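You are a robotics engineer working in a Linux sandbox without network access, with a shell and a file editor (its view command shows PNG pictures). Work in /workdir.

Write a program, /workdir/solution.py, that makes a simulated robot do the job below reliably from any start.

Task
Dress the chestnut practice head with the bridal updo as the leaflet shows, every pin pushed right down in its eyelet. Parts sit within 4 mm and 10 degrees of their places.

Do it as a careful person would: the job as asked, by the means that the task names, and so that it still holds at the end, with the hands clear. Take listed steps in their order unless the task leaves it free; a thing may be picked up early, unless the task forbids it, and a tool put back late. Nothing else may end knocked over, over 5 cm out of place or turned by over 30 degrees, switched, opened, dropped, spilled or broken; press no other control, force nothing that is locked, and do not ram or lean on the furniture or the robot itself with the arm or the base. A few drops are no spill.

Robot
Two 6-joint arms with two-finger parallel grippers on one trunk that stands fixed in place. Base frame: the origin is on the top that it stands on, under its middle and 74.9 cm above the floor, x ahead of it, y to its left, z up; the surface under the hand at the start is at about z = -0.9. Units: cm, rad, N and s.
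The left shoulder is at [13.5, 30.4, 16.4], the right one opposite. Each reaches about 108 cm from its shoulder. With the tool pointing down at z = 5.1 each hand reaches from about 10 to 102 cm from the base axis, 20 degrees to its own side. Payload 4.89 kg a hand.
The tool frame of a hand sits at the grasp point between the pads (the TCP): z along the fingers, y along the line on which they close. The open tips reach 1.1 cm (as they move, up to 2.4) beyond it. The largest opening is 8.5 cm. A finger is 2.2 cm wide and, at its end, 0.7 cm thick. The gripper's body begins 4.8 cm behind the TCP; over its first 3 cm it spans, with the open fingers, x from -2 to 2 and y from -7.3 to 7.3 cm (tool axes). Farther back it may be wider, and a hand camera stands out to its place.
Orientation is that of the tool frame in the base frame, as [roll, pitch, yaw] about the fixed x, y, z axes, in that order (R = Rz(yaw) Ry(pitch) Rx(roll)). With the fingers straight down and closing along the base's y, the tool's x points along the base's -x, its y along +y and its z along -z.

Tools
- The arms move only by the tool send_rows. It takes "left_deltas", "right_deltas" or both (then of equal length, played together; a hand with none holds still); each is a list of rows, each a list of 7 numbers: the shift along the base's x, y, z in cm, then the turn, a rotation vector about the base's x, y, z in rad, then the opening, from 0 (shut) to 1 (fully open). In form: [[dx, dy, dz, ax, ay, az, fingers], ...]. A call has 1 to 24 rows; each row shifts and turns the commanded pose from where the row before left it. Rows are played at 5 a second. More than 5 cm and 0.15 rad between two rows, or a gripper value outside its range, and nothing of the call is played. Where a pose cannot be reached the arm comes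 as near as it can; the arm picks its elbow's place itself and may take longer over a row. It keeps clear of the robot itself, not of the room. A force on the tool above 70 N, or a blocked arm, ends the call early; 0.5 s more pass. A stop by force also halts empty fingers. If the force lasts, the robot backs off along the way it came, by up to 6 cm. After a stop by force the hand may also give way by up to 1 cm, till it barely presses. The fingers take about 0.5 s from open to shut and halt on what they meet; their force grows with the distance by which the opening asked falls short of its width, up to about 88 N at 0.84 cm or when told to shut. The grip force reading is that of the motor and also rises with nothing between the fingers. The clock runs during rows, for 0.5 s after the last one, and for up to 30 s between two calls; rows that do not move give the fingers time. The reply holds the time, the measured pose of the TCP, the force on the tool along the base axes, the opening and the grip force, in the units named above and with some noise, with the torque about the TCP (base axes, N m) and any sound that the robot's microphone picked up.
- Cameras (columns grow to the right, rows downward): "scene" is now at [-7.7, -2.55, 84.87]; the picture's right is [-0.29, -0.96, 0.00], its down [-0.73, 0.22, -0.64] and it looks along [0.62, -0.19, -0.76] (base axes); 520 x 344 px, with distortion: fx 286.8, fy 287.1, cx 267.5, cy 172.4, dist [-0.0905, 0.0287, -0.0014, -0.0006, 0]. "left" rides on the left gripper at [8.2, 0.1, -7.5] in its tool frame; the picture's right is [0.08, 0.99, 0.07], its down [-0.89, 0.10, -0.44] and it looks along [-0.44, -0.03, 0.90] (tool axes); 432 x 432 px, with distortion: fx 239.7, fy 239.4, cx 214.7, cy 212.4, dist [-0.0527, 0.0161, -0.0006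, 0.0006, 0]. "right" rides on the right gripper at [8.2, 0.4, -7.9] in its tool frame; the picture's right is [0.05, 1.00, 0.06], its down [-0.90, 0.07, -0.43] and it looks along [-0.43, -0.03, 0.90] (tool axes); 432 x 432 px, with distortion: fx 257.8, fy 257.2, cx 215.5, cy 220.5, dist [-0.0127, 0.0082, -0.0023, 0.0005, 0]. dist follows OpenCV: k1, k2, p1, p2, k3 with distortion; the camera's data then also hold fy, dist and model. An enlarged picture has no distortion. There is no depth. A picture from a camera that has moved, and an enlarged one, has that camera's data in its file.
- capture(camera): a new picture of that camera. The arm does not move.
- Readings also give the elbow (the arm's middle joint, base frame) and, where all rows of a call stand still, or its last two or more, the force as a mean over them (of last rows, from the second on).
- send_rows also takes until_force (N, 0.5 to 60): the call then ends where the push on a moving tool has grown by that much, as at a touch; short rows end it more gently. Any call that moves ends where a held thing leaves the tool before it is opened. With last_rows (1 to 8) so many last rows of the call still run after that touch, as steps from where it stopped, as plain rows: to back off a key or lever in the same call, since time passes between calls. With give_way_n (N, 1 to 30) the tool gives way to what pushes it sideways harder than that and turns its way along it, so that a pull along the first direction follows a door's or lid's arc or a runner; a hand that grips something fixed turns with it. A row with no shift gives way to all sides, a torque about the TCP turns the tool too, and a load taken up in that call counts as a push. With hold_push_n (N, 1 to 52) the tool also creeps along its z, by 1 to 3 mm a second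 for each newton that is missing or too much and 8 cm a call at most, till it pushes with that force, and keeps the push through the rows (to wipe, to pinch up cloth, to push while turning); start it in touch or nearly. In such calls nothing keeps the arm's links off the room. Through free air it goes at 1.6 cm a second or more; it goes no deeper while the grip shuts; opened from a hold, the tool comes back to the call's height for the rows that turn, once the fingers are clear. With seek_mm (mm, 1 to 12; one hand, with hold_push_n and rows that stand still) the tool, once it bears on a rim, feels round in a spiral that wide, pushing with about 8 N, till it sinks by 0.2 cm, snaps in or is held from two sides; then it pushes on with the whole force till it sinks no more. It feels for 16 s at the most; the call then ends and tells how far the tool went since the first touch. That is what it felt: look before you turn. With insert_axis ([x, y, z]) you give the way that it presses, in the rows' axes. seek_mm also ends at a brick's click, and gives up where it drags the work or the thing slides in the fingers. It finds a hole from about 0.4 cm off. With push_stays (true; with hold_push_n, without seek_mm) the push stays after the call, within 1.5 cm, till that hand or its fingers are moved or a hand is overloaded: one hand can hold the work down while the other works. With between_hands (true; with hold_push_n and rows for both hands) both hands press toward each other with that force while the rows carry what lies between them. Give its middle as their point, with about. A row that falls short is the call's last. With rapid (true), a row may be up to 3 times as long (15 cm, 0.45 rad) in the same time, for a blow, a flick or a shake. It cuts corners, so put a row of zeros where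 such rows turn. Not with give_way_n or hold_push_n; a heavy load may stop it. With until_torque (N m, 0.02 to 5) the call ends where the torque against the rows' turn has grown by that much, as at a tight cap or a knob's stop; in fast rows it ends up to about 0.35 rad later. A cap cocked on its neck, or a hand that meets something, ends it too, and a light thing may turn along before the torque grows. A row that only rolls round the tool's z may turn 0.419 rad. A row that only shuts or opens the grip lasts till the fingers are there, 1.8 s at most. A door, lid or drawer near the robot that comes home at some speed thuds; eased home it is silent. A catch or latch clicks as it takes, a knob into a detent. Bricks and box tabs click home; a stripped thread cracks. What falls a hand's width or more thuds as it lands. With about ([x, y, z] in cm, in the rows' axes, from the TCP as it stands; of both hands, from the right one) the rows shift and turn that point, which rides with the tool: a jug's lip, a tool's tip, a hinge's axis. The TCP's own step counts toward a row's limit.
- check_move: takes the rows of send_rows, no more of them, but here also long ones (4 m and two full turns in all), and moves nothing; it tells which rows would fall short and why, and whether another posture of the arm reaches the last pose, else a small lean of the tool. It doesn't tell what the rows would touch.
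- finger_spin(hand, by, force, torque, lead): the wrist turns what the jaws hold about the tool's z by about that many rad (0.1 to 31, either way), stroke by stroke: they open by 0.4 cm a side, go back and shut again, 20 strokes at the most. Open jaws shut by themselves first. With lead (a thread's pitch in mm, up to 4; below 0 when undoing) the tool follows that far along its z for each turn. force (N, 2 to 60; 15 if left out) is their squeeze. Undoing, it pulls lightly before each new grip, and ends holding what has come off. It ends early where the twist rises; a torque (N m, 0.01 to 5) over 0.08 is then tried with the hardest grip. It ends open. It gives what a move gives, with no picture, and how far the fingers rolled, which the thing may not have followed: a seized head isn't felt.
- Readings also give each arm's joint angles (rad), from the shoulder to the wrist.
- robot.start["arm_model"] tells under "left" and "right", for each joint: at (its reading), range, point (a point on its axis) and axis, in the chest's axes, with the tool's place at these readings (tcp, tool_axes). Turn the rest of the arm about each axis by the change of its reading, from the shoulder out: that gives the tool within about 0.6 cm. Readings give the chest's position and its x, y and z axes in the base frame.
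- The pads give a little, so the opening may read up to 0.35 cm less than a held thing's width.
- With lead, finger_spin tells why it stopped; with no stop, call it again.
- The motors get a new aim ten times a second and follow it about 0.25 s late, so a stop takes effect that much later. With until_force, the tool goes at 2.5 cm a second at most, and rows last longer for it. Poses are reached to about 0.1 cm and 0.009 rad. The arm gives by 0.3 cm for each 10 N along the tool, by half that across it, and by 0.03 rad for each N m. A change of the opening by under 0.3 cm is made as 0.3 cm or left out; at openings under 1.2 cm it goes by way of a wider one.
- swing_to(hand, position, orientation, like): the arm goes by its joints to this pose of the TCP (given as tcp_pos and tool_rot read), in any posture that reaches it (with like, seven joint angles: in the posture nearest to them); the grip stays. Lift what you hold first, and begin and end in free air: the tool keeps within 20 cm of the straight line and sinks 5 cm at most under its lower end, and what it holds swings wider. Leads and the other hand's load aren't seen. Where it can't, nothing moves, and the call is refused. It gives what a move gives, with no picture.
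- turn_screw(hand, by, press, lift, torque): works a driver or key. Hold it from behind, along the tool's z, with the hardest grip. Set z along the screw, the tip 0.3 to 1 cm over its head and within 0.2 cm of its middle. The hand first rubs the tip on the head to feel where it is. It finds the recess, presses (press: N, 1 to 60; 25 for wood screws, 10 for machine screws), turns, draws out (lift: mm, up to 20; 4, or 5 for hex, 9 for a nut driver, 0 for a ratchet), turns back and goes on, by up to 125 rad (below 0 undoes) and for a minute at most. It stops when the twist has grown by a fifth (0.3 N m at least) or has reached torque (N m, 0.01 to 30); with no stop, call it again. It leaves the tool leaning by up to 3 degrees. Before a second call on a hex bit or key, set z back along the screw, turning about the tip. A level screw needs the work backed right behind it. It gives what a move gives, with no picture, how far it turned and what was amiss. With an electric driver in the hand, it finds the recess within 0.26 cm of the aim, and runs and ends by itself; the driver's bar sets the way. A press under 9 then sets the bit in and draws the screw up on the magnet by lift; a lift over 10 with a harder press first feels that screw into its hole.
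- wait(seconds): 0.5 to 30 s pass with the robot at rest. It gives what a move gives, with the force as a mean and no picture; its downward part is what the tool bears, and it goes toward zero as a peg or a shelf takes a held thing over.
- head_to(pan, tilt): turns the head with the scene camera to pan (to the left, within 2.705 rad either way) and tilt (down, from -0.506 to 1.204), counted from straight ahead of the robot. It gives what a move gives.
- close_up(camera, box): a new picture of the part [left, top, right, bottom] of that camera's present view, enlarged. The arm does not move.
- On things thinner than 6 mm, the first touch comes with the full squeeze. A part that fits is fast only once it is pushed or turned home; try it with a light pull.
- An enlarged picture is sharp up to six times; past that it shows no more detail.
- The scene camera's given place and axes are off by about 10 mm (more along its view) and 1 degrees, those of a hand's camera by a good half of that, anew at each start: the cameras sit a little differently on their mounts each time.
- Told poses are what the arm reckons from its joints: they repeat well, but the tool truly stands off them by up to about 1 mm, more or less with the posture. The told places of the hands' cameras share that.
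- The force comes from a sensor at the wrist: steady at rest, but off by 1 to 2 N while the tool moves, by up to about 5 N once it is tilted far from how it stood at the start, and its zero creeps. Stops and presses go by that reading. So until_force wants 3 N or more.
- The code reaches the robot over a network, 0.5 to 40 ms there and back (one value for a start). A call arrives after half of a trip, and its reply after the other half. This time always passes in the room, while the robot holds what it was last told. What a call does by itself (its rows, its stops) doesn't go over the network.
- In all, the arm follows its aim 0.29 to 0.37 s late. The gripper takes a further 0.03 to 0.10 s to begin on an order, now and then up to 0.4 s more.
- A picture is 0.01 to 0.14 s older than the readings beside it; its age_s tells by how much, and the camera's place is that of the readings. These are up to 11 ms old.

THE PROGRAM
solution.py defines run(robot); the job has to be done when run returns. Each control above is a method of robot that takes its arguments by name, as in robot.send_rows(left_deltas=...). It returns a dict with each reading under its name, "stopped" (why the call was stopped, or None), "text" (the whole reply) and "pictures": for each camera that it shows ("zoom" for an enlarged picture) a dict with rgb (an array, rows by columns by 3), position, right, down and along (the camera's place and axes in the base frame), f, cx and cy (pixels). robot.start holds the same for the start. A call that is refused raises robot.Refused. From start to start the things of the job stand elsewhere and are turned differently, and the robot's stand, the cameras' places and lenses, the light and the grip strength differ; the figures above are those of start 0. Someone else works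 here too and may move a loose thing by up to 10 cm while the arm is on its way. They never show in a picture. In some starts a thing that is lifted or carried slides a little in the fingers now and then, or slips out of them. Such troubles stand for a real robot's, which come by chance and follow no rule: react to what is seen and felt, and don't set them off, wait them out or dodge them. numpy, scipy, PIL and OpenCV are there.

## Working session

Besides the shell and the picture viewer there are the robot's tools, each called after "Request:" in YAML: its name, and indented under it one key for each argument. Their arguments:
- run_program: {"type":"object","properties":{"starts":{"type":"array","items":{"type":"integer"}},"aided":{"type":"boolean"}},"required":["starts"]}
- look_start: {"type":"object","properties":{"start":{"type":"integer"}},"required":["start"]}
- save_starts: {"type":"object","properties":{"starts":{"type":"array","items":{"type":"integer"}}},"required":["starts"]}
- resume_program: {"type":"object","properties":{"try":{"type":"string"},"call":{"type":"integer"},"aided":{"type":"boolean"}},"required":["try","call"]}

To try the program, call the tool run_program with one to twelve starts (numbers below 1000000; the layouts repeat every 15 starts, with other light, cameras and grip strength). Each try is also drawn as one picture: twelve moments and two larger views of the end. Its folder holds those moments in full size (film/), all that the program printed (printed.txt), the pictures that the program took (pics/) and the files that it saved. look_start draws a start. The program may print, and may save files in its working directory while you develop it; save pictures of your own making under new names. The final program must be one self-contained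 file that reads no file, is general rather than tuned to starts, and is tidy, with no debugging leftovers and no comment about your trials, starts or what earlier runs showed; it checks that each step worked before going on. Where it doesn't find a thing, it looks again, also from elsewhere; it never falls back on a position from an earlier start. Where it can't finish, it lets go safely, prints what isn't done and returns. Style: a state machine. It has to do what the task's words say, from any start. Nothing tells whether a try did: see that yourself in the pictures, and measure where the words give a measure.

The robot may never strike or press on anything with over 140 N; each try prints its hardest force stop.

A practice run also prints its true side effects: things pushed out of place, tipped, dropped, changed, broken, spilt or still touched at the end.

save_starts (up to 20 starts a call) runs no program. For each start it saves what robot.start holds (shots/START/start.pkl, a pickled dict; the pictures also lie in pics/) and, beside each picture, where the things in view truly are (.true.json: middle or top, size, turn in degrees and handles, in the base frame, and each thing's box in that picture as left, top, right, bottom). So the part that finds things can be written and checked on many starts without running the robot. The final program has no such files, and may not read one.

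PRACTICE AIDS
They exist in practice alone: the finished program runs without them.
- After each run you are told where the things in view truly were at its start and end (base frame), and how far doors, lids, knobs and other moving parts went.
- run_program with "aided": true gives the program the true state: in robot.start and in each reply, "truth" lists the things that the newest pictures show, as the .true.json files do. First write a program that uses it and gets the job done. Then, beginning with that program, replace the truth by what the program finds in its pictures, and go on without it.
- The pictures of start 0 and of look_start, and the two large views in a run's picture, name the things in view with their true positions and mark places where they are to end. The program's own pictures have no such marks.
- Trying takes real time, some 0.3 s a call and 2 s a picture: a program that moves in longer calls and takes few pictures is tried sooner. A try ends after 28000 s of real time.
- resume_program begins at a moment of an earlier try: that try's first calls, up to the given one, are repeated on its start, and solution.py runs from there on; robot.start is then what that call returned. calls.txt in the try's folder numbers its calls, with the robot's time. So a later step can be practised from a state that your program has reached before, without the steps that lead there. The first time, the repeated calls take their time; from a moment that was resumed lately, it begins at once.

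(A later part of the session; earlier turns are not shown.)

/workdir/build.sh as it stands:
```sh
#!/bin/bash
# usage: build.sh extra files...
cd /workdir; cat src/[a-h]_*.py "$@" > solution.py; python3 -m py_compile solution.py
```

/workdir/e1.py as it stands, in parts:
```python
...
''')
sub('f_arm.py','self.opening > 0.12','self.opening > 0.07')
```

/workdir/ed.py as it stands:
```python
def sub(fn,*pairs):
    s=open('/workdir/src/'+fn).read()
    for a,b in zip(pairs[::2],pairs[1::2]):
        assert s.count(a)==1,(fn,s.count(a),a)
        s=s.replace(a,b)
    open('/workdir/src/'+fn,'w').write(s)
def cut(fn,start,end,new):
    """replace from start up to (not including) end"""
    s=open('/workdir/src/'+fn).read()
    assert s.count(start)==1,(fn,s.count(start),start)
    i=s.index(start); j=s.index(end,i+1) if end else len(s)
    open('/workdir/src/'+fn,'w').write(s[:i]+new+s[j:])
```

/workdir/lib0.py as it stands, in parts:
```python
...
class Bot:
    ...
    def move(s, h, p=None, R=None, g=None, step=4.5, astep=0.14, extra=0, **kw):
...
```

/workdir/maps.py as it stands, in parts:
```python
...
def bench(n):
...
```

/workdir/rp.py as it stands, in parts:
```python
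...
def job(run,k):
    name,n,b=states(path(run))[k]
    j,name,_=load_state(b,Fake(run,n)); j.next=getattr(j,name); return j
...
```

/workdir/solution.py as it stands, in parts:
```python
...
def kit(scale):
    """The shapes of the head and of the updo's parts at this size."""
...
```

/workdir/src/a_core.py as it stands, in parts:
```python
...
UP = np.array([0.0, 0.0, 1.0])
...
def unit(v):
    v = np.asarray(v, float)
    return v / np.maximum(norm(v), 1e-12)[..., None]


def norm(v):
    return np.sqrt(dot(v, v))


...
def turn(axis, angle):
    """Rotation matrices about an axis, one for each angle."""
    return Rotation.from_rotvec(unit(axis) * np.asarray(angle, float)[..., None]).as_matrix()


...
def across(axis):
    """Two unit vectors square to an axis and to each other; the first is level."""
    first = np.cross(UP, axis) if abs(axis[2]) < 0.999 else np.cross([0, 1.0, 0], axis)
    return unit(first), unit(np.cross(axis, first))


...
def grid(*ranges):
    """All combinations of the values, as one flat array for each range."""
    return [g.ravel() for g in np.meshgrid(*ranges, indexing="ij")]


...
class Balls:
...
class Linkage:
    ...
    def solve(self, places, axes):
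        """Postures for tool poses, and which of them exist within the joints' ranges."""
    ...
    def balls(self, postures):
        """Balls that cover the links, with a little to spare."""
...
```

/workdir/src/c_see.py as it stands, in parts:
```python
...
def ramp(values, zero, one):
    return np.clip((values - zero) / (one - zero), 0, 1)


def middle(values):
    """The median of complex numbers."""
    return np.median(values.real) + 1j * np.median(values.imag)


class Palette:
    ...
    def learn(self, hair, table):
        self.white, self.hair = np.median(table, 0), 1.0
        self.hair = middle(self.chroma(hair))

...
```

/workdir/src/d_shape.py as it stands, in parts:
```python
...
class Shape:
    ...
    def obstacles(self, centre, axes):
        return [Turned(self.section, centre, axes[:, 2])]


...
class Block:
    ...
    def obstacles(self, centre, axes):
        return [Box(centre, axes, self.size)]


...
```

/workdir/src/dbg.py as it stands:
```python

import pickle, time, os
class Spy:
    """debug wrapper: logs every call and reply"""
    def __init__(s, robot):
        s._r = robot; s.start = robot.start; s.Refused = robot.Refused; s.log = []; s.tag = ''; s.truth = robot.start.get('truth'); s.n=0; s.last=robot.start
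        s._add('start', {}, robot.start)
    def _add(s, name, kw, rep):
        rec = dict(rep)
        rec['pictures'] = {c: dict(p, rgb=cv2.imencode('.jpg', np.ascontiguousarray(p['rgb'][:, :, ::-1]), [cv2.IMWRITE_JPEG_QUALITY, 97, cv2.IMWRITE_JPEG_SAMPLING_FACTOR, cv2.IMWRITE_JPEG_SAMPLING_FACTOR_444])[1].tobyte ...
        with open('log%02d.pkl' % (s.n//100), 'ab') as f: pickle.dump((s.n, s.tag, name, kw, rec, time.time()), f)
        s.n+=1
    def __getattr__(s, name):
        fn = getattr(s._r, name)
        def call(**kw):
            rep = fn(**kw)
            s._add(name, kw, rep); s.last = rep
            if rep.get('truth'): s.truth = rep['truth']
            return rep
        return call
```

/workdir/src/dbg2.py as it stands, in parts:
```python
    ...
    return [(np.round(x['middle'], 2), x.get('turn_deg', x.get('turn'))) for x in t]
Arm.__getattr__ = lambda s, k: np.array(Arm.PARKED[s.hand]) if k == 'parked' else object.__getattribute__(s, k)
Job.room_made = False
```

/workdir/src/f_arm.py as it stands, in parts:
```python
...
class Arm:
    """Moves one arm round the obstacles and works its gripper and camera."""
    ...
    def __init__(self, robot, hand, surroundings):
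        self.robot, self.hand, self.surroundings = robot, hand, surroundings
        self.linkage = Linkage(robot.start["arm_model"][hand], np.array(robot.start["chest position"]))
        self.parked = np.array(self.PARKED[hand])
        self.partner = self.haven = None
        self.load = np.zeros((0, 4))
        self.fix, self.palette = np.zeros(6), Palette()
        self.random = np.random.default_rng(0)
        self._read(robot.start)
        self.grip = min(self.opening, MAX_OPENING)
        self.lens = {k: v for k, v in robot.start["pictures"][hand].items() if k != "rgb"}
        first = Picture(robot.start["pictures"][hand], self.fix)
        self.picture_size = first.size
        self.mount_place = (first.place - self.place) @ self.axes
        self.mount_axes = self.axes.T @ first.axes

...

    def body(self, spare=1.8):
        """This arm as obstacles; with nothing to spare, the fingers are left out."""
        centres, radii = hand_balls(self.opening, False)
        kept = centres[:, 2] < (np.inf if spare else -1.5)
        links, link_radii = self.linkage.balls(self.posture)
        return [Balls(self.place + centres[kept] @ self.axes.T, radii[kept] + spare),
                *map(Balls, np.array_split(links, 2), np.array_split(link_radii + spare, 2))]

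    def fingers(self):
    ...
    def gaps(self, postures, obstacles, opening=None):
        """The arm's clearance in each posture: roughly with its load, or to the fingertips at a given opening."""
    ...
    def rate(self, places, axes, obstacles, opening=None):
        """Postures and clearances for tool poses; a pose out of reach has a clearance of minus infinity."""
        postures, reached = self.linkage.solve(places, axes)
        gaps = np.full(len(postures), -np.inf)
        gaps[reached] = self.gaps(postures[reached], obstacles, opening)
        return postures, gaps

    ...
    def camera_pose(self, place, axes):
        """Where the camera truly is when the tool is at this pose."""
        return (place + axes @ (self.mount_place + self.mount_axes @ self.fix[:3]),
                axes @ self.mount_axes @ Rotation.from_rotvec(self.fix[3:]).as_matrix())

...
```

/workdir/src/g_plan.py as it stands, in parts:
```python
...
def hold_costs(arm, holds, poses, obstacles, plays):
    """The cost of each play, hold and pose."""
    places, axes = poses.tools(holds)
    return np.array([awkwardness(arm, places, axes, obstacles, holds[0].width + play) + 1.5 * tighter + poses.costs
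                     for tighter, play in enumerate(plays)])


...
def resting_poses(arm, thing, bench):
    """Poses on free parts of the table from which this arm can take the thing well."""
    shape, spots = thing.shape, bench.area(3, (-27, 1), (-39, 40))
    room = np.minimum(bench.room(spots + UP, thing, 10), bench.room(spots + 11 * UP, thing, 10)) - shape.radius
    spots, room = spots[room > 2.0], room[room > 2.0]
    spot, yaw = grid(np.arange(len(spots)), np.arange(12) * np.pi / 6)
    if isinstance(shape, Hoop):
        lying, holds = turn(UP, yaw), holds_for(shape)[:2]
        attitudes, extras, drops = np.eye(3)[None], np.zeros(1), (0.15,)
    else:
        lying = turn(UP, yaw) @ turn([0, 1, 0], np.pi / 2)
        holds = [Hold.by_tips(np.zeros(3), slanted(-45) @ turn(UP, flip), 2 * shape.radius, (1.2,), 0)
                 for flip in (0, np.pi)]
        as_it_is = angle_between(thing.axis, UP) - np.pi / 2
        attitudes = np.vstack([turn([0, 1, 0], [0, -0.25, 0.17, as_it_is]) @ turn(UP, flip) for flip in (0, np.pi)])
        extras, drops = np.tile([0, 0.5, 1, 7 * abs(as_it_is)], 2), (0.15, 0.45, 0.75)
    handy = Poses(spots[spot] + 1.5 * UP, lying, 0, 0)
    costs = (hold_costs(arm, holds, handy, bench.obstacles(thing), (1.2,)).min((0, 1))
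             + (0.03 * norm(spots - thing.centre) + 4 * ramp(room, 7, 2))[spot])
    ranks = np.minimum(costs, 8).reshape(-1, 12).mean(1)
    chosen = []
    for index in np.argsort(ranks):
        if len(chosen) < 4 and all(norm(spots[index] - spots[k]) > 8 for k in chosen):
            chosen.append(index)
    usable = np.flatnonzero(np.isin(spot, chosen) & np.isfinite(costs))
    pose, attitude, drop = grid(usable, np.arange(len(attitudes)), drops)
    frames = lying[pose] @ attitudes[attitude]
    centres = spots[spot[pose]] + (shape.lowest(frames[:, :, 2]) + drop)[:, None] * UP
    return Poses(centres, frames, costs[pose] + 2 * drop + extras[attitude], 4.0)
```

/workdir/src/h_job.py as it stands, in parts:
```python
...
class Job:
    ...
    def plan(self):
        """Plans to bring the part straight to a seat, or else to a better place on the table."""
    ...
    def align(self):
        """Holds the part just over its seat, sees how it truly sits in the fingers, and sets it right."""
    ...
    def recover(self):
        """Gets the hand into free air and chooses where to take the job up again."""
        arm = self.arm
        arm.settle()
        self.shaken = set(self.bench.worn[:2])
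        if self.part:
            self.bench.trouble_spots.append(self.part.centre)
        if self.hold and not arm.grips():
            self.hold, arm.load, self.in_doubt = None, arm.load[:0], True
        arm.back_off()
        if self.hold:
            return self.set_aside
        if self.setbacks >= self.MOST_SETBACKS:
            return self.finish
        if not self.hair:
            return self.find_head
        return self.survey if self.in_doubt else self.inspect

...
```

```bash
cd /workdir && python - <<'E'
from ed import *
sub('c_see.py','''def middle(values):
    """The median of complex numbers."""
''','''def complex_median(values):
''','self.hair = middle(','self.hair = complex_median(')
E
./build.sh src/dbg.py src/dbg2.py && python -c "
import solution as s, numpy as np
k=s.kit(1.0); print(k['rose'].pieces[1].discs, len(k['ring'].pieces))" && cp src/*.py bak/046/; cat rp.py | head -60
```

```text
[[ 0.    0.   -3.2   0.54]
 [ 0.    0.   -2.8   0.54]] 9
"""offline replay of a logged try"""
import sys,os,glob,pickle,numpy as np,cv2
from logs import load
from mont import mont
ns={'__name__':'solx'}
for f in sorted(glob.glob('/workdir/'+os.environ.get('SRC','src')+'/[a-h]_*.py'))+['/workdir/src/dbg.py','/workdir/src/dbg2.py']: exec(compile(open(f).read(),f,'exec'),ns)
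globals().update({k:v for k,v in ns.items() if not k.startswith('__') and k!='run'})
np.set_printoptions(precision=2,suppress=True,linewidth=200)
_L={}
def log(run):
    if run not in _L: _L[run]=load(path(run),False)
    return _L[run]
def path(run): return run if '/' in run else '/workdir/runs/'+run.replace('_','_start')
class Fake:
    class Refused(Exception): pass
    def __init__(s,run,n): s.L=log(run); s.n=n; s.start=s.L[0]['rep']
    def __getattr__(s,name):
        def call(**kw):
            # skip or repeat moves so that pictures stay in step
            if name=='close_up':
                while s.L[s.n]['name']!=name: s.n+=1
            elif s.L[s.n]['name']=='close_up':
                k=s.n
                while s.L[k]['name']=='close_up': k-=1
                return s.L[k]['rep']
            l=s.L[s.n]; s.n+=1; r=dict(l['rep'])
            r['pictures']={c:dict(p,rgb=cv2.imdecode(np.frombuffer(p['rgb'],np.uint8),1)[:,:,::-1].copy()) for c,p in r['pictures'].items()}
            return r
        return call
def job(run,k):
    name,n,b=states(path(run))[k]
    j,name,_=load_state(b,Fake(run,n)); j.next=getattr(j,name); return j
def draw(p,things,size=432,gamma=0.8):
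    im=cv2.resize((255*(p.rgb[:,:,::-1]/255)**gamma).astype(np.uint8),(size,size),interpolation=cv2.INTER_CUBIC); k=size/p.size[0]
    for t,col in zip(things,[(0,255,0),(255,0,255),(255,255,0),(0,0,255)]*20):
        for t in (t if isinstance(t,list) else [t]):
            if p.depth(t.centre)<3: continue
            for piece in t.shape.pieces:
                for x in piece.outline(t.centre[None],t.axes[None],p)[0][0]:
                    if np.all(np.abs(x)<5000): cv2.circle(im,tuple(int(v) for v in (x+.5)*k),1,col,-1)
    return im
def overlay(pictures,things,cols=4,size=380,labels=None):
    mont([draw(p,things,size) for p in pictures],min(cols,len(pictures)),'/workdir/tmp/a.png',(size,size),labels or ['']*len(pictures))
def rerun(run,k,spy=None):
    """replays state k; returns the job and the results of the spied function"""
    j=job(run,k); R=[]
    if spy:
        f=ns[spy]
        def g(*a,**kw): r=f(*a,**kw); R.append((r,a)); return r
        ns[spy]=g
    try: j.result=j.next().__name__
    except Setback as e: j.result=str(e)
    finally:
        if spy: ns[spy]=f
    return j,R
def topmap(b,marks=(),k=5,extra=()):
    im=np.full((85*k,140*k,3),255,np.uint8); px=lambda p:np.stack([(70-p[...,1])*k,(112-p[...,0])*k],-1).astype(np.int32)
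    col=dict(head=(60,60,130),leaflet=(200,200,200),holder=(120,190,230),bun=(50,80,160),ring=(140,170,210),pearl=(200,120,0),blossom=(220,0,220),curl=(0,0,0),rose=(0,0,255))
    for t in b.things():
        for pc in t.shape.pieces[:1] if not isinstance(t.shape,Pin) else t.shape.pieces:
```

Request:
run_program:
  starts: [52,53,54,55,56,57,58,179]

```text
start 52: the program ran to its end; ended at 1723 s after 1044 calls; force stops 0; side effects: none; picture: runs/046_start52/film.png
truly, at the start (base frame, cm): hair bun middle [66.2, -14.4, 1.4], turned 7.0 degrees; plait ring middle [62.1, 30.3, 0.9], turned 97.0 degrees; pin curl middle [84.2, -5.1, 1.8], turned 6.0 degrees; pin curl middle [84.6, 1.5, 1.8], turned 47.0 degrees; pin curl middle [80.1, -25.4, 1.8], turned -144.0 degrees; pin curl middle [87.1, -40.8, 1.8], turned 149.0 degrees; pin curl middle [67.0, 1.0, 1.8], turned -7.0 degrees; pearl pin middle [85.1, 36.1, 2.9], turned -55.0 degrees; blossom pin middle [81.9, 33.0, 2.7], turned 21.0 degrees; pearl pin middle [82.0, 39.3, 2.9], turned -7.0 degrees; blossom pin middle [78.8, 36.2, 2.7], turned 70.0 degrees; pearl pin middle [78.8, 42.5, 2.9], turned 137.0 degrees; blossom pin middle [75.7, 39.3, 2.7], turned 148.0 degrees; pearl pin middle [75.7, 45.6, 2.9], turned -46.0 degrees; blossom pin middle [59.0, 59.6, 0.7], turned -140.0 degrees; rose pin middle [83.8, -3.2, 0.7], turned -77.0 degrees
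truly, at the end (base frame, cm): hair bun middle [76.8, 13.2, 20.8], turned -49.0 degrees; plait ring middle [76.7, 13.2, 19.4], turned -37.0 degrees; pin curl middle [76.5, 16.1, 22.0], turned 28.0 degrees; pin curl middle [75.4, 10.8, 22.0], turned 88.0 degrees; pin curl middle [74.0, 13.9, 22.0], turned 108.0 degrees; pin curl middle [79.5, 14.4, 22.0], turned -78.0 degrees; pin curl middle [78.6, 11.1, 22.0], turned 165.0 degrees; pearl pin middle [75.9, 18.7, 20.3], turned -23.0 degrees; blossom pin middle [80.1, 17.7, 20.1], turned 148.0 degrees; pearl pin middle [71.0, 12.4, 20.3], turned 76.0 degrees; blossom pin middle [73.2, 8.7, 20.1], turned -21.0 degrees; pearl pin middle [82.2, 13.9, 20.3], turned -142.0 degrees; blossom pin middle [81.2, 9.7, 20.1], turned -10.0 degrees; pearl pin middle [77.5, 7.5, 20.3], turned -33.0 degrees; blossom pin middle [72.2, 16.6, 20.1], turned -111.0 degrees; rose pin middle [76.8, 13.2, 22.3], turned -39.0 degrees

start 53: the program ran to its end; ended at 1360 s after 792 calls; force stops 0; side effects: none; picture: runs/046_start53/film.png
truly, at the start (base frame, cm): hair bun middle [75.2, -1.9, 0.9], turned -103.0 degrees; plait ring middle [53.8, 34.1, 0.3], turned 107.0 degrees; pin curl middle [62.7, -12.1, 0.5], turned -170.0 degrees; pin curl middle [84.5, -32.9, 0.5], turned 124.0 degrees; pin curl middle [68.4, -24.6, 0.5], turned 37.0 degrees; pin curl middle [94.2, -7.1, 0.5], turned 66.0 degrees; pin curl middle [88.3, -4.5, 0.5], turned 141.0 degrees; pearl pin middle [80.8, 37.5, 2.6], turned 136.0 degrees; blossom pin middle [76.2, 33.5, -0.2], turned 99.0 degrees; pearl pin middle [80.6, 42.5, 2.6], turned 23.0 degrees; blossom pin middle [75.6, 42.3, 2.4], turned 62.0 degrees; pearl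 pin middle [80.5, 47.5, 2.6], turned -58.0 degrees; blossom pin middle [75.4, 47.3, 2.4], turned -82.0 degrees; pearl pin middle [80.3, 52.5, 2.6], turned -56.0 degrees; blossom pin middle [74.3, 59.1, 0.8], turned 150.0 degrees; rose pin middle [65.2, 5.2, 0.1], turned 122.0 degrees
truly, at the end (base frame, cm): hair bun middle [77.8, 16.7, 22.9], turned 173.0 degrees; plait ring middle [77.8, 16.7, 21.2], turned -79.0 degrees; pin curl middle [74.6, 17.0, 24.2], turned 81.0 degrees; pin curl middle [80.2, 14.5, 24.2], turned 37.0 degrees; pin curl middle [77.2, 19.7, 24.2], turned -128.0 degrees; pin curl middle [76.5, 13.7, 24.2], turned 16.0 degrees; pin curl middle [80.6, 18.2, 24.2], turned 30.0 degrees; pearl pin middle [84.2, 17.8, 22.3], turned -125.0 degrees; blossom pin middle [74.2, 11.4, 22.1], turned -21.0 degrees; pearl pin middle [79.0, 10.4, 22.3], turned 10.0 degrees; blossom pin middle [81.5, 22.0, 22.1], turned 116.0 degrees; pearl pin middle [76.6, 23.0, 22.3], turned -125.0 degrees; blossom pin middle [83.1, 13.1, 22.1], turned -80.0 degrees; pearl pin middle [71.5, 15.5, 22.3], turned -178.0 degrees; blossom pin middle [72.5, 20.3, 22.1], turned 39.0 degrees; rose pin middle [77.7, 16.8, 24.6], turned 12.0 degrees

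start 54: the program ran to its end; ended at 1380 s after 839 calls; force stops 0; side effects: none; picture: runs/046_start54/film.png
truly, at the start (base frame, cm): hair bun middle [59.9, 15.3, 1.2], turned 114.0 degrees; plait ring middle [52.9, 37.2, 0.6], turned 130.0 degrees; pin curl middle [67.5, 9.2, 0.8], turned 45.0 degrees; pin curl middle [91.6, -26.3, 0.8], turned 108.0 degrees; pin curl middle [81.2, 3.6, 0.8], turned 153.0 degrees; pin curl middle [94.3, -12.4, 0.8], turned 29.0 degrees; pin curl middle [81.1, -29.6, 0.8], turned 168.0 degrees; pearl pin middle [79.5, 46.0, 2.9], turned 128.0 degrees; blossom pin middle [74.9, 44.3, 2.7], turned -37.0 degrees; pearl pin middle [77.8, 50.6, 2.9], turned 119.0 degrees; blossom pin middle [73.1, 48.9, 2.7], turned 110.0 degrees; pearl pin middle [76.0, 55.3, 2.9], turned 45.0 degrees; blossom pin middle [71.4, 53.5, 2.7], turned -108.0 degrees; blossom pin middle [69.7, 58.2, 2.7], turned 47.0 degrees; rose pin middle [73.3, -6.7, 0.4], turned -73.0 degrees; leaflet middle [49.6, -23.7, 12.1], turned 98.0 degrees
truly, at the end (base frame, cm): hair bun middle [75.6, 18.0, 22.9], turned 173.0 degrees; plait ring middle [75.8, 18.2, 21.3], turned -168.0 degrees; pin curl middle [74.3, 15.1, 24.2], turned 37.0 degrees; pin curl middle [78.5, 19.5, 24.2], turned 34.0 degrees; pin curl middle [72.6, 18.4, 24.2], turned 33.0 degrees; pin curl middle [78.0, 15.8, 24.2], turned -19.0 degrees; pin curl middle [75.0, 21.2, 24.2], turned -38.0 degrees; pearl pin middle [69.6, 16.8, 22.3], turned -145.0 degrees; blossom pin middle [81.0, 14.8, 22.1], turned 16.0 degrees; pearl pin middle [82.0, 19.6, 22.3], turned 178.0 degrees; blossom pin middle [72.4, 12.8, 22.1], turned 67.0 degrees; pearl pin middle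 [77.1, 12.0, 22.3], turned 12.0 degrees; blossom pin middle [79.3, 23.6, 22.1], turned -166.0 degrees; blossom pin middle [70.5, 21.6, 22.1], turned 71.0 degrees; rose pin middle [75.7, 18.0, 24.6], turned 33.0 degrees

start 55: the program ran to its end; ended at 1063 s after 671 calls; force stops 0; side effects: the hand isn't clear of updo curl; picture: runs/046_start55/film.png
truly, at the start (base frame, cm): hair bun middle [52.0, 11.6, 1.2], turned -154.0 degrees; plait ring middle [63.4, 29.2, 0.6], turned 82.0 degrees; pin curl middle [95.1, -27.6, 0.8], turned 97.0 degrees; pin curl middle [86.6, 9.7, 0.8], turned 16.0 degrees; pin curl middle [64.0, -7.4, 0.8], turned -173.0 degrees; pin curl middle [77.5, 0.8, 1.6], turned -56.0 degrees; pin curl middle [75.6, -31.7, 1.6], turned 15.0 degrees; pearl pin middle [78.2, 49.0, 2.7], turned -122.0 degrees; blossom pin middle [74.3, 46.8, 2.5], turned 34.0 degrees; pearl pin middle [76.0, 53.0, 2.7], turned 173.0 degrees; blossom pin middle [70.5, 48.6, 2.5], turned -2.0 degrees; pearl pin middle [73.7, 56.9, 2.7], turned 164.0 degrees; blossom pin middle [69.8, 54.7, 2.5], turned -50.0 degrees; pearl pin middle [71.5, 60.9, 2.7], turned 126.0 degrees; blossom pin middle [67.5, 58.7, 2.5], turned -69.0 degrees; rose pin middle [78.5, -18.4, 0.4], turned 38.0 degrees
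truly, at the end (base frame, cm): hair bun middle [75.2, 16.5, 21.1], turned -113.0 degrees; plait ring middle [75.4, 16.6, 19.6], turned 101.0 degrees; pin curl middle [86.6, 9.7, 0.8], turned 16.0 degrees; pin curl middle [64.0, -7.4, 0.8], turned -173.0 degrees; pin curl middle [77.5, 0.7, 1.6], turned -56.0 degrees; pin curl middle [72.2, 16.7, 22.3], turned -102.0 degrees; pearl pin middle [69.6, 15.5, 20.6], turned -54.0 degrees; blossom pin middle [80.2, 13.2, 20.4], turned 57.0 degrees; pearl pin middle [76.5, 10.9, 20.6], turned 123.0 degrees; blossom pin middle [70.6, 19.9, 20.4], turned -68.0 degrees; pearl pin middle [81.1, 17.6, 20.6], turned 10.0 degrees; blossom pin middle [78.6, 21.4, 20.4], turned -114.0 degrees; pearl pin middle [74.3, 22.3, 20.6], turned 77.0 degrees; blossom pin middle [72.1, 11.8, 20.4], turned -138.0 degrees; rose pin middle [78.5, -18.4, 0.4], turned 38.0 degrees; pin holder middle [87.5, -16.6, 1.2], turned 110.0 degrees

start 56: the program ran to its end; ended at 1348 s after 804 calls; force stops 0; side effects: none; picture: runs/046_start56/film.png
truly, at the start (base frame, cm): hair bun middle [69.2, -18.0, 1.6], turned -18.0 degrees; plait ring middle [63.4, 18.7, 1.0], turned 104.0 degrees; pin curl middle [65.6, -31.8, 1.2], turned 133.0 degrees; pin curl middle [80.4, -6.1, 1.2], turned -16.0 degrees; pin curl middle [92.1, -35.0, 1.2], turned 37.0 degrees; pin curl middle [90.7, -17.9, 1.9], turned 135.0 degrees; pin curl middle [72.1, -5.0, 1.2], turned 64.0 degrees; pearl pin middle [88.0, 35.2, 3.3], turned 24.0 degrees; blossom pin middle [82.9, 34.7, 3.1], turned 32.0 degrees; pearl pin middle [87.6, 40.3, 3.3], turned 160.0 degrees; blossom pin middle [82.5, 39.8, 3.1], turned -17.0 degrees; pearl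 pin middle [87.1, 45.3, 3.3], turned -81.0 degrees; blossom pin middle [82.0, 44.9, 3.1], turned 71.0 degrees; pearl pin middle [86.6, 50.4, 3.3], turned -174.0 degrees; rose pin middle [76.1, -37.1, 0.7], turned -176.0 degrees
truly, at the end (base frame, cm): hair bun middle [79.5, 4.9, 24.0], turned -47.0 degrees; plait ring middle [79.5, 5.0, 22.3], turned 96.0 degrees; pin curl middle [76.2, 5.6, 25.3], turned 35.0 degrees; pin curl middle [82.5, 6.3, 25.3], turned -87.0 degrees; pin curl middle [79.1, 8.2, 25.3], turned -39.0 degrees; pin curl middle [77.9, 2.1, 25.3], turned 101.0 degrees; pin curl middle [81.7, 2.6, 25.3], turned -19.0 degrees; pearl pin middle [78.9, 11.5, 23.4], turned -21.0 degrees; blossom pin middle [75.3, -0.1, 23.2], turned -4.0 degrees; pearl pin middle [86.1, 5.6, 23.4], turned -132.0 degrees; blossom pin middle [84.6, 0.9, 23.2], turned 44.0 degrees; pearl pin middle [73.0, 4.3, 23.4], turned 132.0 degrees; blossom pin middle [83.7, 10.1, 23.2], turned -42.0 degrees; pearl pin middle [80.2, -1.5, 23.4], turned -1.0 degrees; blossom pin middle [74.5, 9.1, 23.2], turned 177.0 degrees; rose pin middle [79.6, 5.0, 25.7], turned -38.0 degrees

start 57: the program ran to its end; ended at 1716 s after 1087 calls; force stops 0; side effects: none; picture: runs/046_start57/film.png
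truly, at the start (base frame, cm): hair bun middle [67.7, -17.3, 1.6], turned 11.0 degrees; plait ring middle [60.7, 11.4, 1.0], turned 84.0 degrees; pin curl middle [81.4, -25.5, 2.1], turned 35.0 degrees; pin curl middle [77.9, -40.5, 2.1], turned -90.0 degrees; pin curl middle [67.6, -37.5, 2.1], turned 74.0 degrees; pin curl middle [88.6, -27.6, 2.1], turned 129.0 degrees; pin curl middle [87.1, -32.6, 2.1], turned -160.0 degrees; pearl pin middle [87.7, 13.8, 3.2], turned -114.0 degrees; blossom pin middle [82.8, 13.1, 3.0], turned -73.0 degrees; pearl pin middle [86.9, 18.7, 3.2], turned 33.0 degrees; blossom pin middle [82.1, 17.9, 3.0], turned 137.0 degrees; pearl pin middle [86.2, 23.5, 3.2], turned 47.0 degrees; blossom pin middle [81.4, 22.8, 3.0], turned 145.0 degrees; pearl pin middle [85.5, 28.4, 3.2], turned 46.0 degrees; rose pin middle [64.6, -5.6, 0.8], turned 63.0 degrees; leaflet middle [42.2, -36.7, 12.6], turned 94.0 degrees
truly, at the end (base frame, cm): hair bun middle [80.2, -6.4, 23.0], turned 16.0 degrees; plait ring middle [80.3, -6.3, 21.4], turned -4.0 degrees; pin curl middle [83.2, -5.5, 24.3], turned -146.0 degrees; pin curl middle [78.2, -8.9, 24.3], turned 133.0 degrees; pin curl middle [80.2, -3.2, 24.3], turned 75.0 degrees; pin curl middle [77.1, -5.2, 24.3], turned -74.0 degrees; pin curl middle [81.9, -9.0, 24.3], turned 79.0 degrees; pearl pin middle [86.7, -6.6, 22.5], turned -34.0 degrees; blossom pin middle [75.7, -10.4, 22.3], turned 62.0 degrees; pearl pin middle [80.7, -0.1, 22.5], turned 34.0 degrees; blossom pin middle [85.0, -2.2, 22.3], turned -86.0 degrees; pearl pin middle [80.0, -12.4, 22.5], turned 34.0 degrees; blossom pin middle [84.4, -11.0, 22.3], turned -150.0 degrees; pearl pin middle [74.0, -5.9, 22.5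], turned -67.0 degrees; rose pin middle [80.2, -6.3, 24.7], turned 101.0 degrees; leaflet middle [42.2, -36.7, 12.6], turned 94.0 degrees

start 58: the simulator could not run this start; take another

start 179: the program ran to its end; ended at 1310 s after 786 calls; force stops 0; side effects: none; picture: runs/046_start179/film.png
truly, at the start (base frame, cm): hair bun middle [55.8, -18.1, 1.7], turned 41.0 degrees; plait ring middle [47.0, 11.4, 1.1], turned 84.0 degrees; pin curl middle [55.8, -37.8, 1.3], turned 74.0 degrees; pin curl middle [60.7, -32.5, 1.3], turned 2.0 degrees; pin curl middle [63.5, -49.3, 2.1], turned 73.0 degrees; pin curl middle [81.7, -45.7, 1.3], turned 153.0 degrees; pin curl middle [82.1, -21.3, 1.3], turned -53.0 degrees; pearl pin middle [79.4, 14.9, 3.3], turned 102.0 degrees; blossom pin middle [74.5, 15.5, 3.1], turned 1.0 degrees; pearl pin middle [79.9, 19.8, 3.3], turned 35.0 degrees; blossom pin middle [75.1, 20.4, 3.1], turned 132.0 degrees; pearl pin middle [80.5, 24.7, 3.3], turned 173.0 degrees; blossom pin middle [75.7, 25.3, 3.1], turned -157.0 degrees; pearl pin middle [81.1, 29.5, 3.3], turned -62.0 degrees; blossom pin middle [76.2, 30.1, 3.1], turned 156.0 degrees; rose pin middle [70.5, -20.8, 0.9], turned -1.0 degrees
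truly, at the end (base frame, cm): hair bun middle [70.3, -5.3, 23.1], turned 15.0 degrees; plait ring middle [70.5, -5.2, 21.5], turned 132.0 degrees; pin curl middle [70.4, -2.1, 24.4], turned -15.0 degrees; pin curl middle [71.9, -8.0, 24.4], turned 75.0 degrees; pin curl middle [67.3, -4.1, 24.4], turned -79.0 degrees; pin curl middle [73.4, -4.5, 24.4], turned 34.0 degrees; pin curl middle [68.2, -7.7, 24.4], turned 85.0 degrees; pearl pin middle [70.1, -11.5, 22.6], turned 62.0 degrees; blossom pin middle [74.6, -9.9, 22.4], turned -168.0 degrees; pearl pin middle [64.2, -4.9, 22.6], turned -75.0 degrees; blossom pin middle [75.1, -1.1, 22.4], turned -51.0 degrees; pearl pin middle [76.6, -5.6, 22.6], turned -154.0 degrees; blossom pin middle [65.7, -9.5, 22.4], turned 160.0 degrees; pearl pin middle [70.8, 1.1, 22.6], turned -49.0 degrees; blossom pin middle [66.3, -0.6, 22.4], turned -149.0 degrees; rose pin middle [70.4, -5.3, 24.8], turned 32.0 degrees
```

```bash
cd /workdir; python ts.py 046 | grep -v "HOOP.*True" | cut -c1-220
```

```text
046_start52 presses 14 proud -0.05..0.08 laydowns 6 maxcpu 31.0
  [5] n=128 pick: the bun did not come along. | bun [ 66.17 -14.3 1.37] [0. 0. 1.]
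  [61] n=468 carry: the left arm was stopped: stopped in row 10 (left hand): the held thing left the tool; . | blossom [82.02 33.08 3.85] [0. 0. 1.]
  [145] n=958 lower again curl
  [147] n=977 lower again curl
046_start53 presses 14 proud -0.09..0.02 laydowns 3 maxcpu 30.8
  [7] n=136 align: there is no view of the held bun. | bun [75.26 -1.87 1. ] [0. 0. 1.]
046_start54 presses 14 proud -0.12..0.07 laydowns 1 maxcpu 29.8
  [5] n=132 pick: the bun seems to have moved. | bun [59.89 15.22 1.29] [0. 0. 1.]
  [7] n=136 inspect: the bun is not where it was. | bun [59.89 15.22 1.29] [0. 0. 1.]
046_start55 presses 9 proud -0.03..0.06 laydowns 1 maxcpu 31.0
  [18] n=217 lower again ring
  [91] n=614 carry: the right arm finds no free way. | curl [77.47 0.82 0.34] [ 0. 0. -1.]
  [94] n=617 carry: the right arm finds no free way. | curl [77.47 0.82 0.34] [ 0. 0. -1.]
  [97] n=620 carry: the right arm finds no free way. | curl [77.47 0.82 0.34] [ 0. 0. -1.]
  [100] n=623 carry: the right arm finds no free way. | curl [77.47 0.82 0.34] [ 0. 0. -1.]
  [103] n=626 carry: the right arm finds no free way. | curl [77.47 0.82 0.34] [ 0. 0. -1.]
  [106] n=629 carry: the right arm finds no free way. | curl [77.47 0.82 0.34] [ 0. 0. -1.]
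  [109] n=632 carry: the right arm finds no free way. | curl [77.47 0.82 0.34] [ 0. 0. -1.]
  [112] n=635 carry: the right arm finds no free way. | curl [77.47 0.82 0.34] [ 0. 0. -1.]
  [115] n=638 carry: the right arm finds no free way. | curl [77.47 0.82 0.34] [ 0. 0. -1.]
  [118] n=641 carry: the right arm finds no free way. | curl [77.47 0.82 0.34] [ 0. 0. -1.]
  [121] n=644 carry: the right arm finds no free way. | curl [77.47 0.82 0.34] [ 0. 0. -1.]
  [124] n=647 carry: the right arm finds no free way. | curl [77.47 0.82 0.34] [ 0. 0. -1.]
  [127] n=650 carry: the right arm finds no free way. | curl [77.47 0.82 0.34] [ 0. 0. -1.]
  [130] n=653 carry: the right arm finds no free way. | curl [77.47 0.82 0.34] [ 0. 0. -1.]
  [133] n=656 carry: the right arm finds no free way. | curl [77.47 0.82 0.34] [ 0. 0. -1.]
  [136] n=659 carry: the right arm finds no free way. | curl [77.47 0.82 0.34] [ 0. 0. -1.]
  [139] n=662 carry: the right arm finds no free way. | curl [77.47 0.82 0.34] [ 0. 0. -1.]
  [142] n=665 carry: the right arm finds no free way. | curl [77.47 0.82 0.34] [ 0. 0. -1.]
  [145] n=668 carry: the right arm finds no free way. | curl [77.47 0.82 0.34] [ 0. 0. -1.]
046_start56 presses 14 proud -0.07..0.07 laydowns 3 maxcpu 30.4
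046_start57 presses 14 proud -0.08..0.03 laydowns 7 maxcpu 31.1
  [46] n=360 lower again pearl
  [48] n=376 lower again pearl
  [50] n=396 lower again pearl
  [113] n=715 pick: the curl seems to have moved. | curl [ 64.46 -20.58 1.19] [-0.51 0.86 0.03]
  [139] n=836 inspect: the curl is not where it was. | curl [ 64.46 -20.58 1.19] [-0.51 0.86 0.03]
  [157] n=973 carry: the right arm was stopped: stopped in row 5 (right hand): the held thing left the tool; . | rose [63.37 -3.79 1.41] [-0.53 0.8 0.28]
046_start179 presses 14 proud -0.11..0.01 laydowns 3 maxcpu 31.0
```

```bash
cd /workdir && tail -62 runs/046_start55/trace.txt | cut -c1-200
```

```text
[100] carry n=623 t=1005.9 cpu=0.0 
[101] recover n=624 t=1007.9 cpu=0.0 
[102] set_aside n=626 t=1007.9 cpu=0.1 
Setback in carry: the right arm finds no free way.
[103] carry n=626 t=1009.3 cpu=0.0 
[104] recover n=627 t=1011.2 cpu=0.0 
[105] set_aside n=629 t=1011.2 cpu=0.1 
Setback in carry: the right arm finds no free way.
[106] carry n=629 t=1012.6 cpu=0.0 
[107] recover n=630 t=1014.6 cpu=0.0 
[108] set_aside n=632 t=1014.6 cpu=0.1 
Setback in carry: the right arm finds no free way.
[109] carry n=632 t=1016.0 cpu=0.0 
[110] recover n=633 t=1017.9 cpu=0.0 
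[111] set_aside n=635 t=1017.9 cpu=0.1 
Setback in carry: the right arm finds no free way.
[112] carry n=635 t=1019.4 cpu=0.0 
[113] recover n=636 t=1021.3 cpu=0.0 
[114] set_aside n=638 t=1021.3 cpu=0.1 
Setback in carry: the right arm finds no free way.
[115] carry n=638 t=1022.7 cpu=0.0 
[116] recover n=639 t=1024.6 cpu=0.0 
[117] set_aside n=641 t=1024.6 cpu=0.1 
Setback in carry: the right arm finds no free way.
[118] carry n=641 t=1026.0 cpu=0.0 
[119] recover n=642 t=1028.0 cpu=0.0 
[120] set_aside n=644 t=1028.0 cpu=0.1 
Setback in carry: the right arm finds no free way.
[121] carry n=644 t=1029.4 cpu=0.0 
[122] recover n=645 t=1031.3 cpu=0.0 
[123] set_aside n=647 t=1031.3 cpu=0.2 
Setback in carry: the right arm finds no free way.
[124] carry n=647 t=1032.8 cpu=0.0 
[125] recover n=648 t=1034.7 cpu=0.0 
[126] set_aside n=650 t=1034.7 cpu=0.1 
Setback in carry: the right arm finds no free way.
[127] carry n=650 t=1036.2 cpu=0.0 
[128] recover n=651 t=1038.1 cpu=0.0 
[129] set_aside n=653 t=1038.1 cpu=0.2 
Setback in carry: the right arm finds no free way.
[130] carry n=653 t=1039.5 cpu=0.0 
[131] recover n=654 t=1041.5 cpu=0.0 
[132] set_aside n=656 t=1041.5 cpu=0.2 
Setback in carry: the right arm finds no free way.
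[133] carry n=656 t=1042.9 cpu=0.0 
[134] recover n=657 t=1044.9 cpu=0.0 
[135] set_aside n=659 t=1044.9 cpu=0.1 
Setback in carry: the right arm finds no free way.
[136] carry n=659 t=1046.3 cpu=0.0 
[137] recover n=660 t=1048.2 cpu=0.0 
[138] set_aside n=662 t=1048.2 cpu=0.2 
Setback in carry: the right arm finds no free way.
[139] carry n=662 t=1049.7 cpu=0.0 
[140] recover n=663 t=1051.6 cpu=0.0 
[141] set_aside n=665 t=1051.6 cpu=0.2 
Setback in carry: the right arm finds no free way.
[142] carry n=665 t=1053.0 cpu=0.0 
[143] recover n=666 t=1055.0 cpu=0.0 
[144] set_aside n=668 t=1055.0 cpu=0.1 
Setback in carry: the right arm finds no free way.
[145] carry n=668 t=1056.4 cpu=0.0 
[146] give_up n=669 t=1062.6 cpu=0.0 
```

```bash
cd /workdir && grep -n "^\[8[4-9]\]\|^\[9[0-4]\]" runs/046_start55/trace.txt | cut -c1-200; cat > t34.py <<'E'
from rp import *
for k in (91,94,100):
    j=job('046_55',k); a=j.arm; p=a.partner
    goal=a.linkage.solve(j.put.place+j.put.loaded_way,j.put.axes)[0]
    print(k,a.hand,'at',a.place,a.posture,'goal',j.put.place,goal); print(' partner',p.place,p.posture)
    for m in (1.5,0.5): print('  gap to partner',a.gaps(goal[None],p.body(m+.3)), 'surround',a.gaps(goal[None],j.obstacles()),'partner park',p.gaps(p.parked[None],a.body(m+.3)))
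E
python t34.py
```

```text
102:[84] carry n=574 t=935.2 cpu=0.1 
103:[85] align n=579 t=None cpu=0.6 off [0.07 0.05 3.42] axis [0.05 0.03 1.  ] short 0.58 shares [0.   0.87 0.66]
105:[86] lower n=588 t=958.0 cpu=0.0 
106:[87] press n=595 t=967.5 cpu=0.2 proud -0.03 [-0.03]
107:[88] inspect n=599 t=None cpu=0.5 curl [77.47  0.82  0.34] [ 0.  0. -1.]
108:[89] plan n=605 t=None cpu=2.2 right direct=False cost 8.5 slant 150
109:[90] pick n=605 t=991.4 cpu=0.1 w 1.64 of 2.46 gf 18.4
111:[91] carry n=614 t=995.9 cpu=0.0 
112:[92] recover n=615 t=997.8 cpu=0.0 
113:[93] set_aside n=617 t=997.8 cpu=0.1 
115:[94] carry n=617 t=999.2 cpu=0.0 
91 right at [77.4  -0.2   7.44] [ 0.22  0.83  1.21  2.17  0.51 -1.31] goal [45.87 18.36  2.62] [ 1.06  0.81  1.4   2.19 -0.88 -1.55]
 partner [75.55 27.53 33.35] [ 0.22  0.77  0.62  0.72 -0.73 -2.37]
  gap to partner [-3.27] surround [2.71] partner park [4.]
  gap to partner [-2.27] surround [2.71] partner park [4.]
94 right at [77.51 -0.29  7.64] [ 0.22  0.83  1.21  2.16  0.51 -1.31] goal [45.8  18.38  2.61] [ 1.06  0.81  1.39  2.18 -0.88 -1.54]
 partner [43.87 68.16 43.05] [ 0.9  -0.1   1.45  1.35 -0.    0.  ]
  gap to partner [-1.11] surround [2.78] partner park [4.]
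  gap to partner [-0.11] surround [2.78] partner park [4.]
100 right at [77.51 -0.23  7.57] [ 0.22  0.83  1.21  2.17  0.51 -1.31] goal [45.8  18.38  2.61] [ 1.06  0.81  1.39  2.18 -0.88 -1.54]
 partner [43.84 68.05 43.17] [ 0.9  -0.1   1.45  1.34 -0.   -0.  ]
  gap to partner [-1.1] surround [2.78] partner park [4.]
  gap to partner [-0.1] surround [2.78] partner park [4.]
```

```bash
cd /workdir && python - <<'E'
from ed import *
sub('f_arm.py','''        self.parked = np.array(self.PARKED[hand])
''','''        self.parked = np.array(self.PARKED[hand])
        self.berth = self._links(self.parked, 1.8)
''','''    def body(self, spare=1.8):
''','''    def _links(self, posture, spare):
        centres, radii = self.linkage.balls(posture)
        return list(map(Balls, np.array_split(centres, 2), np.array_split(radii + spare, 2)))

    def body(self, spare=1.8):
''','''        links, link_radii = self.linkage.balls(self.posture)
        return [Balls(self.place + centres[kept] @ self.axes.T, radii[kept] + spare),
                *map(Balls, np.array_split(links, 2), np.array_split(link_radii + spare, 2))]
''','''        return [Balls(self.place + centres[kept] @ self.axes.T, radii[kept] + spare)] + self._links(self.posture, spare)
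''','''        """Postures and clearances for tool poses; a pose out of reach has a clearance of minus infinity."""
''','''        """Postures for tool poses, and their clearances, also from the parked other arm; -inf where out of reach."""
''','''self.gaps(postures[reached], obstacles, opening)''','''self.gaps(postures[reached], obstacles + self.partner.berth, opening)''')
sub('h_job.py','''        if self.hold:
            return self.set_aside
''','''        if self.hold:
            self.bench.trouble_spots.append(self.put.centre)
            return self.set_aside
''')
sub('g_plan.py','''    costs = (hold_costs(arm, holds, handy, bench.obstacles(thing), (1.2,)).min((0, 1))
             + (0.03 * norm(spots - thing.centre) + 4 * ramp(room, 7, 2))[spot])
''','''    troubles = sum(norm(spots - place) < 8 for place in bench.trouble_spots)
    costs = (hold_costs(arm, holds, handy, bench.obstacles(thing), (1.2,)).min((0, 1))
             + (0.03 * norm(spots - thing.centre) + 4 * ramp(room, 7, 2) + 2 * troubles)[spot])
''')
sub('dbg2.py','''Arm.__getattr__ = lambda s, k: np.array(Arm.PARKED[s.hand]) if k == 'parked' else''','''Arm.__getattr__ = lambda s, k: np.array(Arm.PARKED[s.hand]) if k == 'parked' else s._links(s.parked, 1.8) if k == 'berth' else''')
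E
cat > t34.py <<'E'
from rp import *
import time
j=job('046_55',89); t=time.time(); j.plan(); a=j.arm; p=a.partner
goal=a.linkage.solve(j.put.place+j.put.loaded_way,j.put.axes)[0]
print(a.hand,j.move.cost,j.put.place,goal,a.gaps(goal[None],p.berth),time.time()-t)
j=job('046_53',7); a=j.arm; w=a.partner
print(a.hand,a.place,a.posture,a.axes[:,2]); print(w.place,w.posture)
f=Arm.viewpoints
def vp(s,target,sights,distances,aim=(0,-.2)):
    index, rolls = grid(np.arange(len(sights)), np.arange(0, 2 * np.pi, np.pi / 9))
    eye, eye_axes = s.camera_pose(np.zeros(3), np.eye(3))
    line = eye_axes @ unit([*aim, 1.0])
    frames = np.array([np.stack([*across(x), x], 1) for x in sights])
    axes = frames[index] @ turn(UP, rolls) @ np.stack([*across(line), line])
    places = target - (sights * np.reshape(distances, (-1, 1)))[index] - axes @ eye
    q,ok=s.linkage.solve(places,axes); q=q[ok]
    g1,g2=s.gaps(q,s.surroundings()),s.gaps(q,s.partner.body())
    print(s.hand,'reach',len(q),'surr',(g1>1.5).sum(),'partner',(g2>1.5).sum(),'both',((g1>1.5)&(g2>1.5)).sum(),((g1>1.5)&(g2>1.5)&(q[:,2]>.35)).sum(), np.minimum(g1,g2).max())
    return f(s,target,sights,distances,aim)
Arm.viewpoints=vp
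try: j.align()
except Setback as e: print(e)
E
python t34.py; sed -n 1,28p runs/046_start53/trace.txt | cut -c1-170
```

```text
right 8.781629407821557 [64.67  4.47  2.49] [ 0.7   0.87  1.16  1.89 -0.69 -1.35] [4.] 2.0074069499969482
left [80.15 14.76 31.38] [-0.4   0.75  0.8   1.58  0.78 -1.52] [ 0.3   0.64 -0.71]
[ 44.63 -47.89  45.66] [-0.5  -0.25  1.5   1.25 -0.   -0.  ]
right reach 456 surr 438 partner 1 both 1 0 1.9354538566260584
there is no view of the held bun
[0] find_head n=1 t=None cpu=0.2 
[1] calibrate n=5 t=None cpu=5.8 
[2] survey n=62 t=None cpu=30.8 scale 1.061 top [77.82 16.78 23.67] dir 11.0 fittings 3
[3] inspect n=120 t=None cpu=0.3 bun [75.26 -1.87  1.  ] [0. 0. 1.]
[4] plan n=126 t=None cpu=0.1 left direct=True cost 1.0 slant 45
[5] pick n=126 t=224.1 cpu=0.1 w 3.61 of 3.55 gf 52.3
[6] carry n=135 t=227.6 cpu=0.0 
Setback in align: there is no view of the held bun.
[7] align n=136 t=None cpu=0.1 
[8] recover n=139 t=231.8 cpu=0.0 
[9] set_aside n=140 t=231.8 cpu=0.1 
[10] carry n=140 t=235.6 cpu=0.0 
[11] lay_down n=141 t=242.8 cpu=0.0 bun [53.71 15.16  1.18] [-0.01  0.    1.  ]
[12] inspect n=145 t=None cpu=0.4 bun [53.74 15.09  1.  ] [0. 0. 1.]
[13] plan n=151 t=None cpu=0.1 left direct=True cost 1.0 slant 45
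[14] pick n=151 t=264.9 cpu=0.1 w 3.5 of 3.55 gf 52.1
[15] carry n=160 t=269.9 cpu=0.0 
[16] align n=161 t=282.6 cpu=0.2 
[17] align n=169 t=None cpu=0.3 off [0.08 0.06 3.61] axis [0.01 0.01 1.  ] short 0.55 shares [0.33 0.75 0.83]
FORCE [ 0.1  1.2 -0.7] [77.2  19.79 29.21]
[18] lower n=178 t=304.0 cpu=0.0 
HOOP bun True off [ 0.19 -0.14] turn 0.1 worst 0.24 vacant 5 share 0.74
[19] check_hoop n=185 t=None cpu=0.8 
[20] inspect n=191 t=None cpu=0.4 ring [53.88 34.07  0.38] [0. 0. 1.]
[21] plan n=197 t=None cpu=0.1 left direct=True cost 3.6 slant 27
[22] pick n=197 t=335.4 cpu=0.1 w 2.81 of 2.71 gf 53.2
[23] carry n=206 t=344.2 cpu=0.1 
[24] align n=208 t=None cpu=0.5 off [-0.08 -0.05  5.55] axis [ 0.02 -0.01  1.  ] short 2.35 shares [0.83 0.76 0.78]
```

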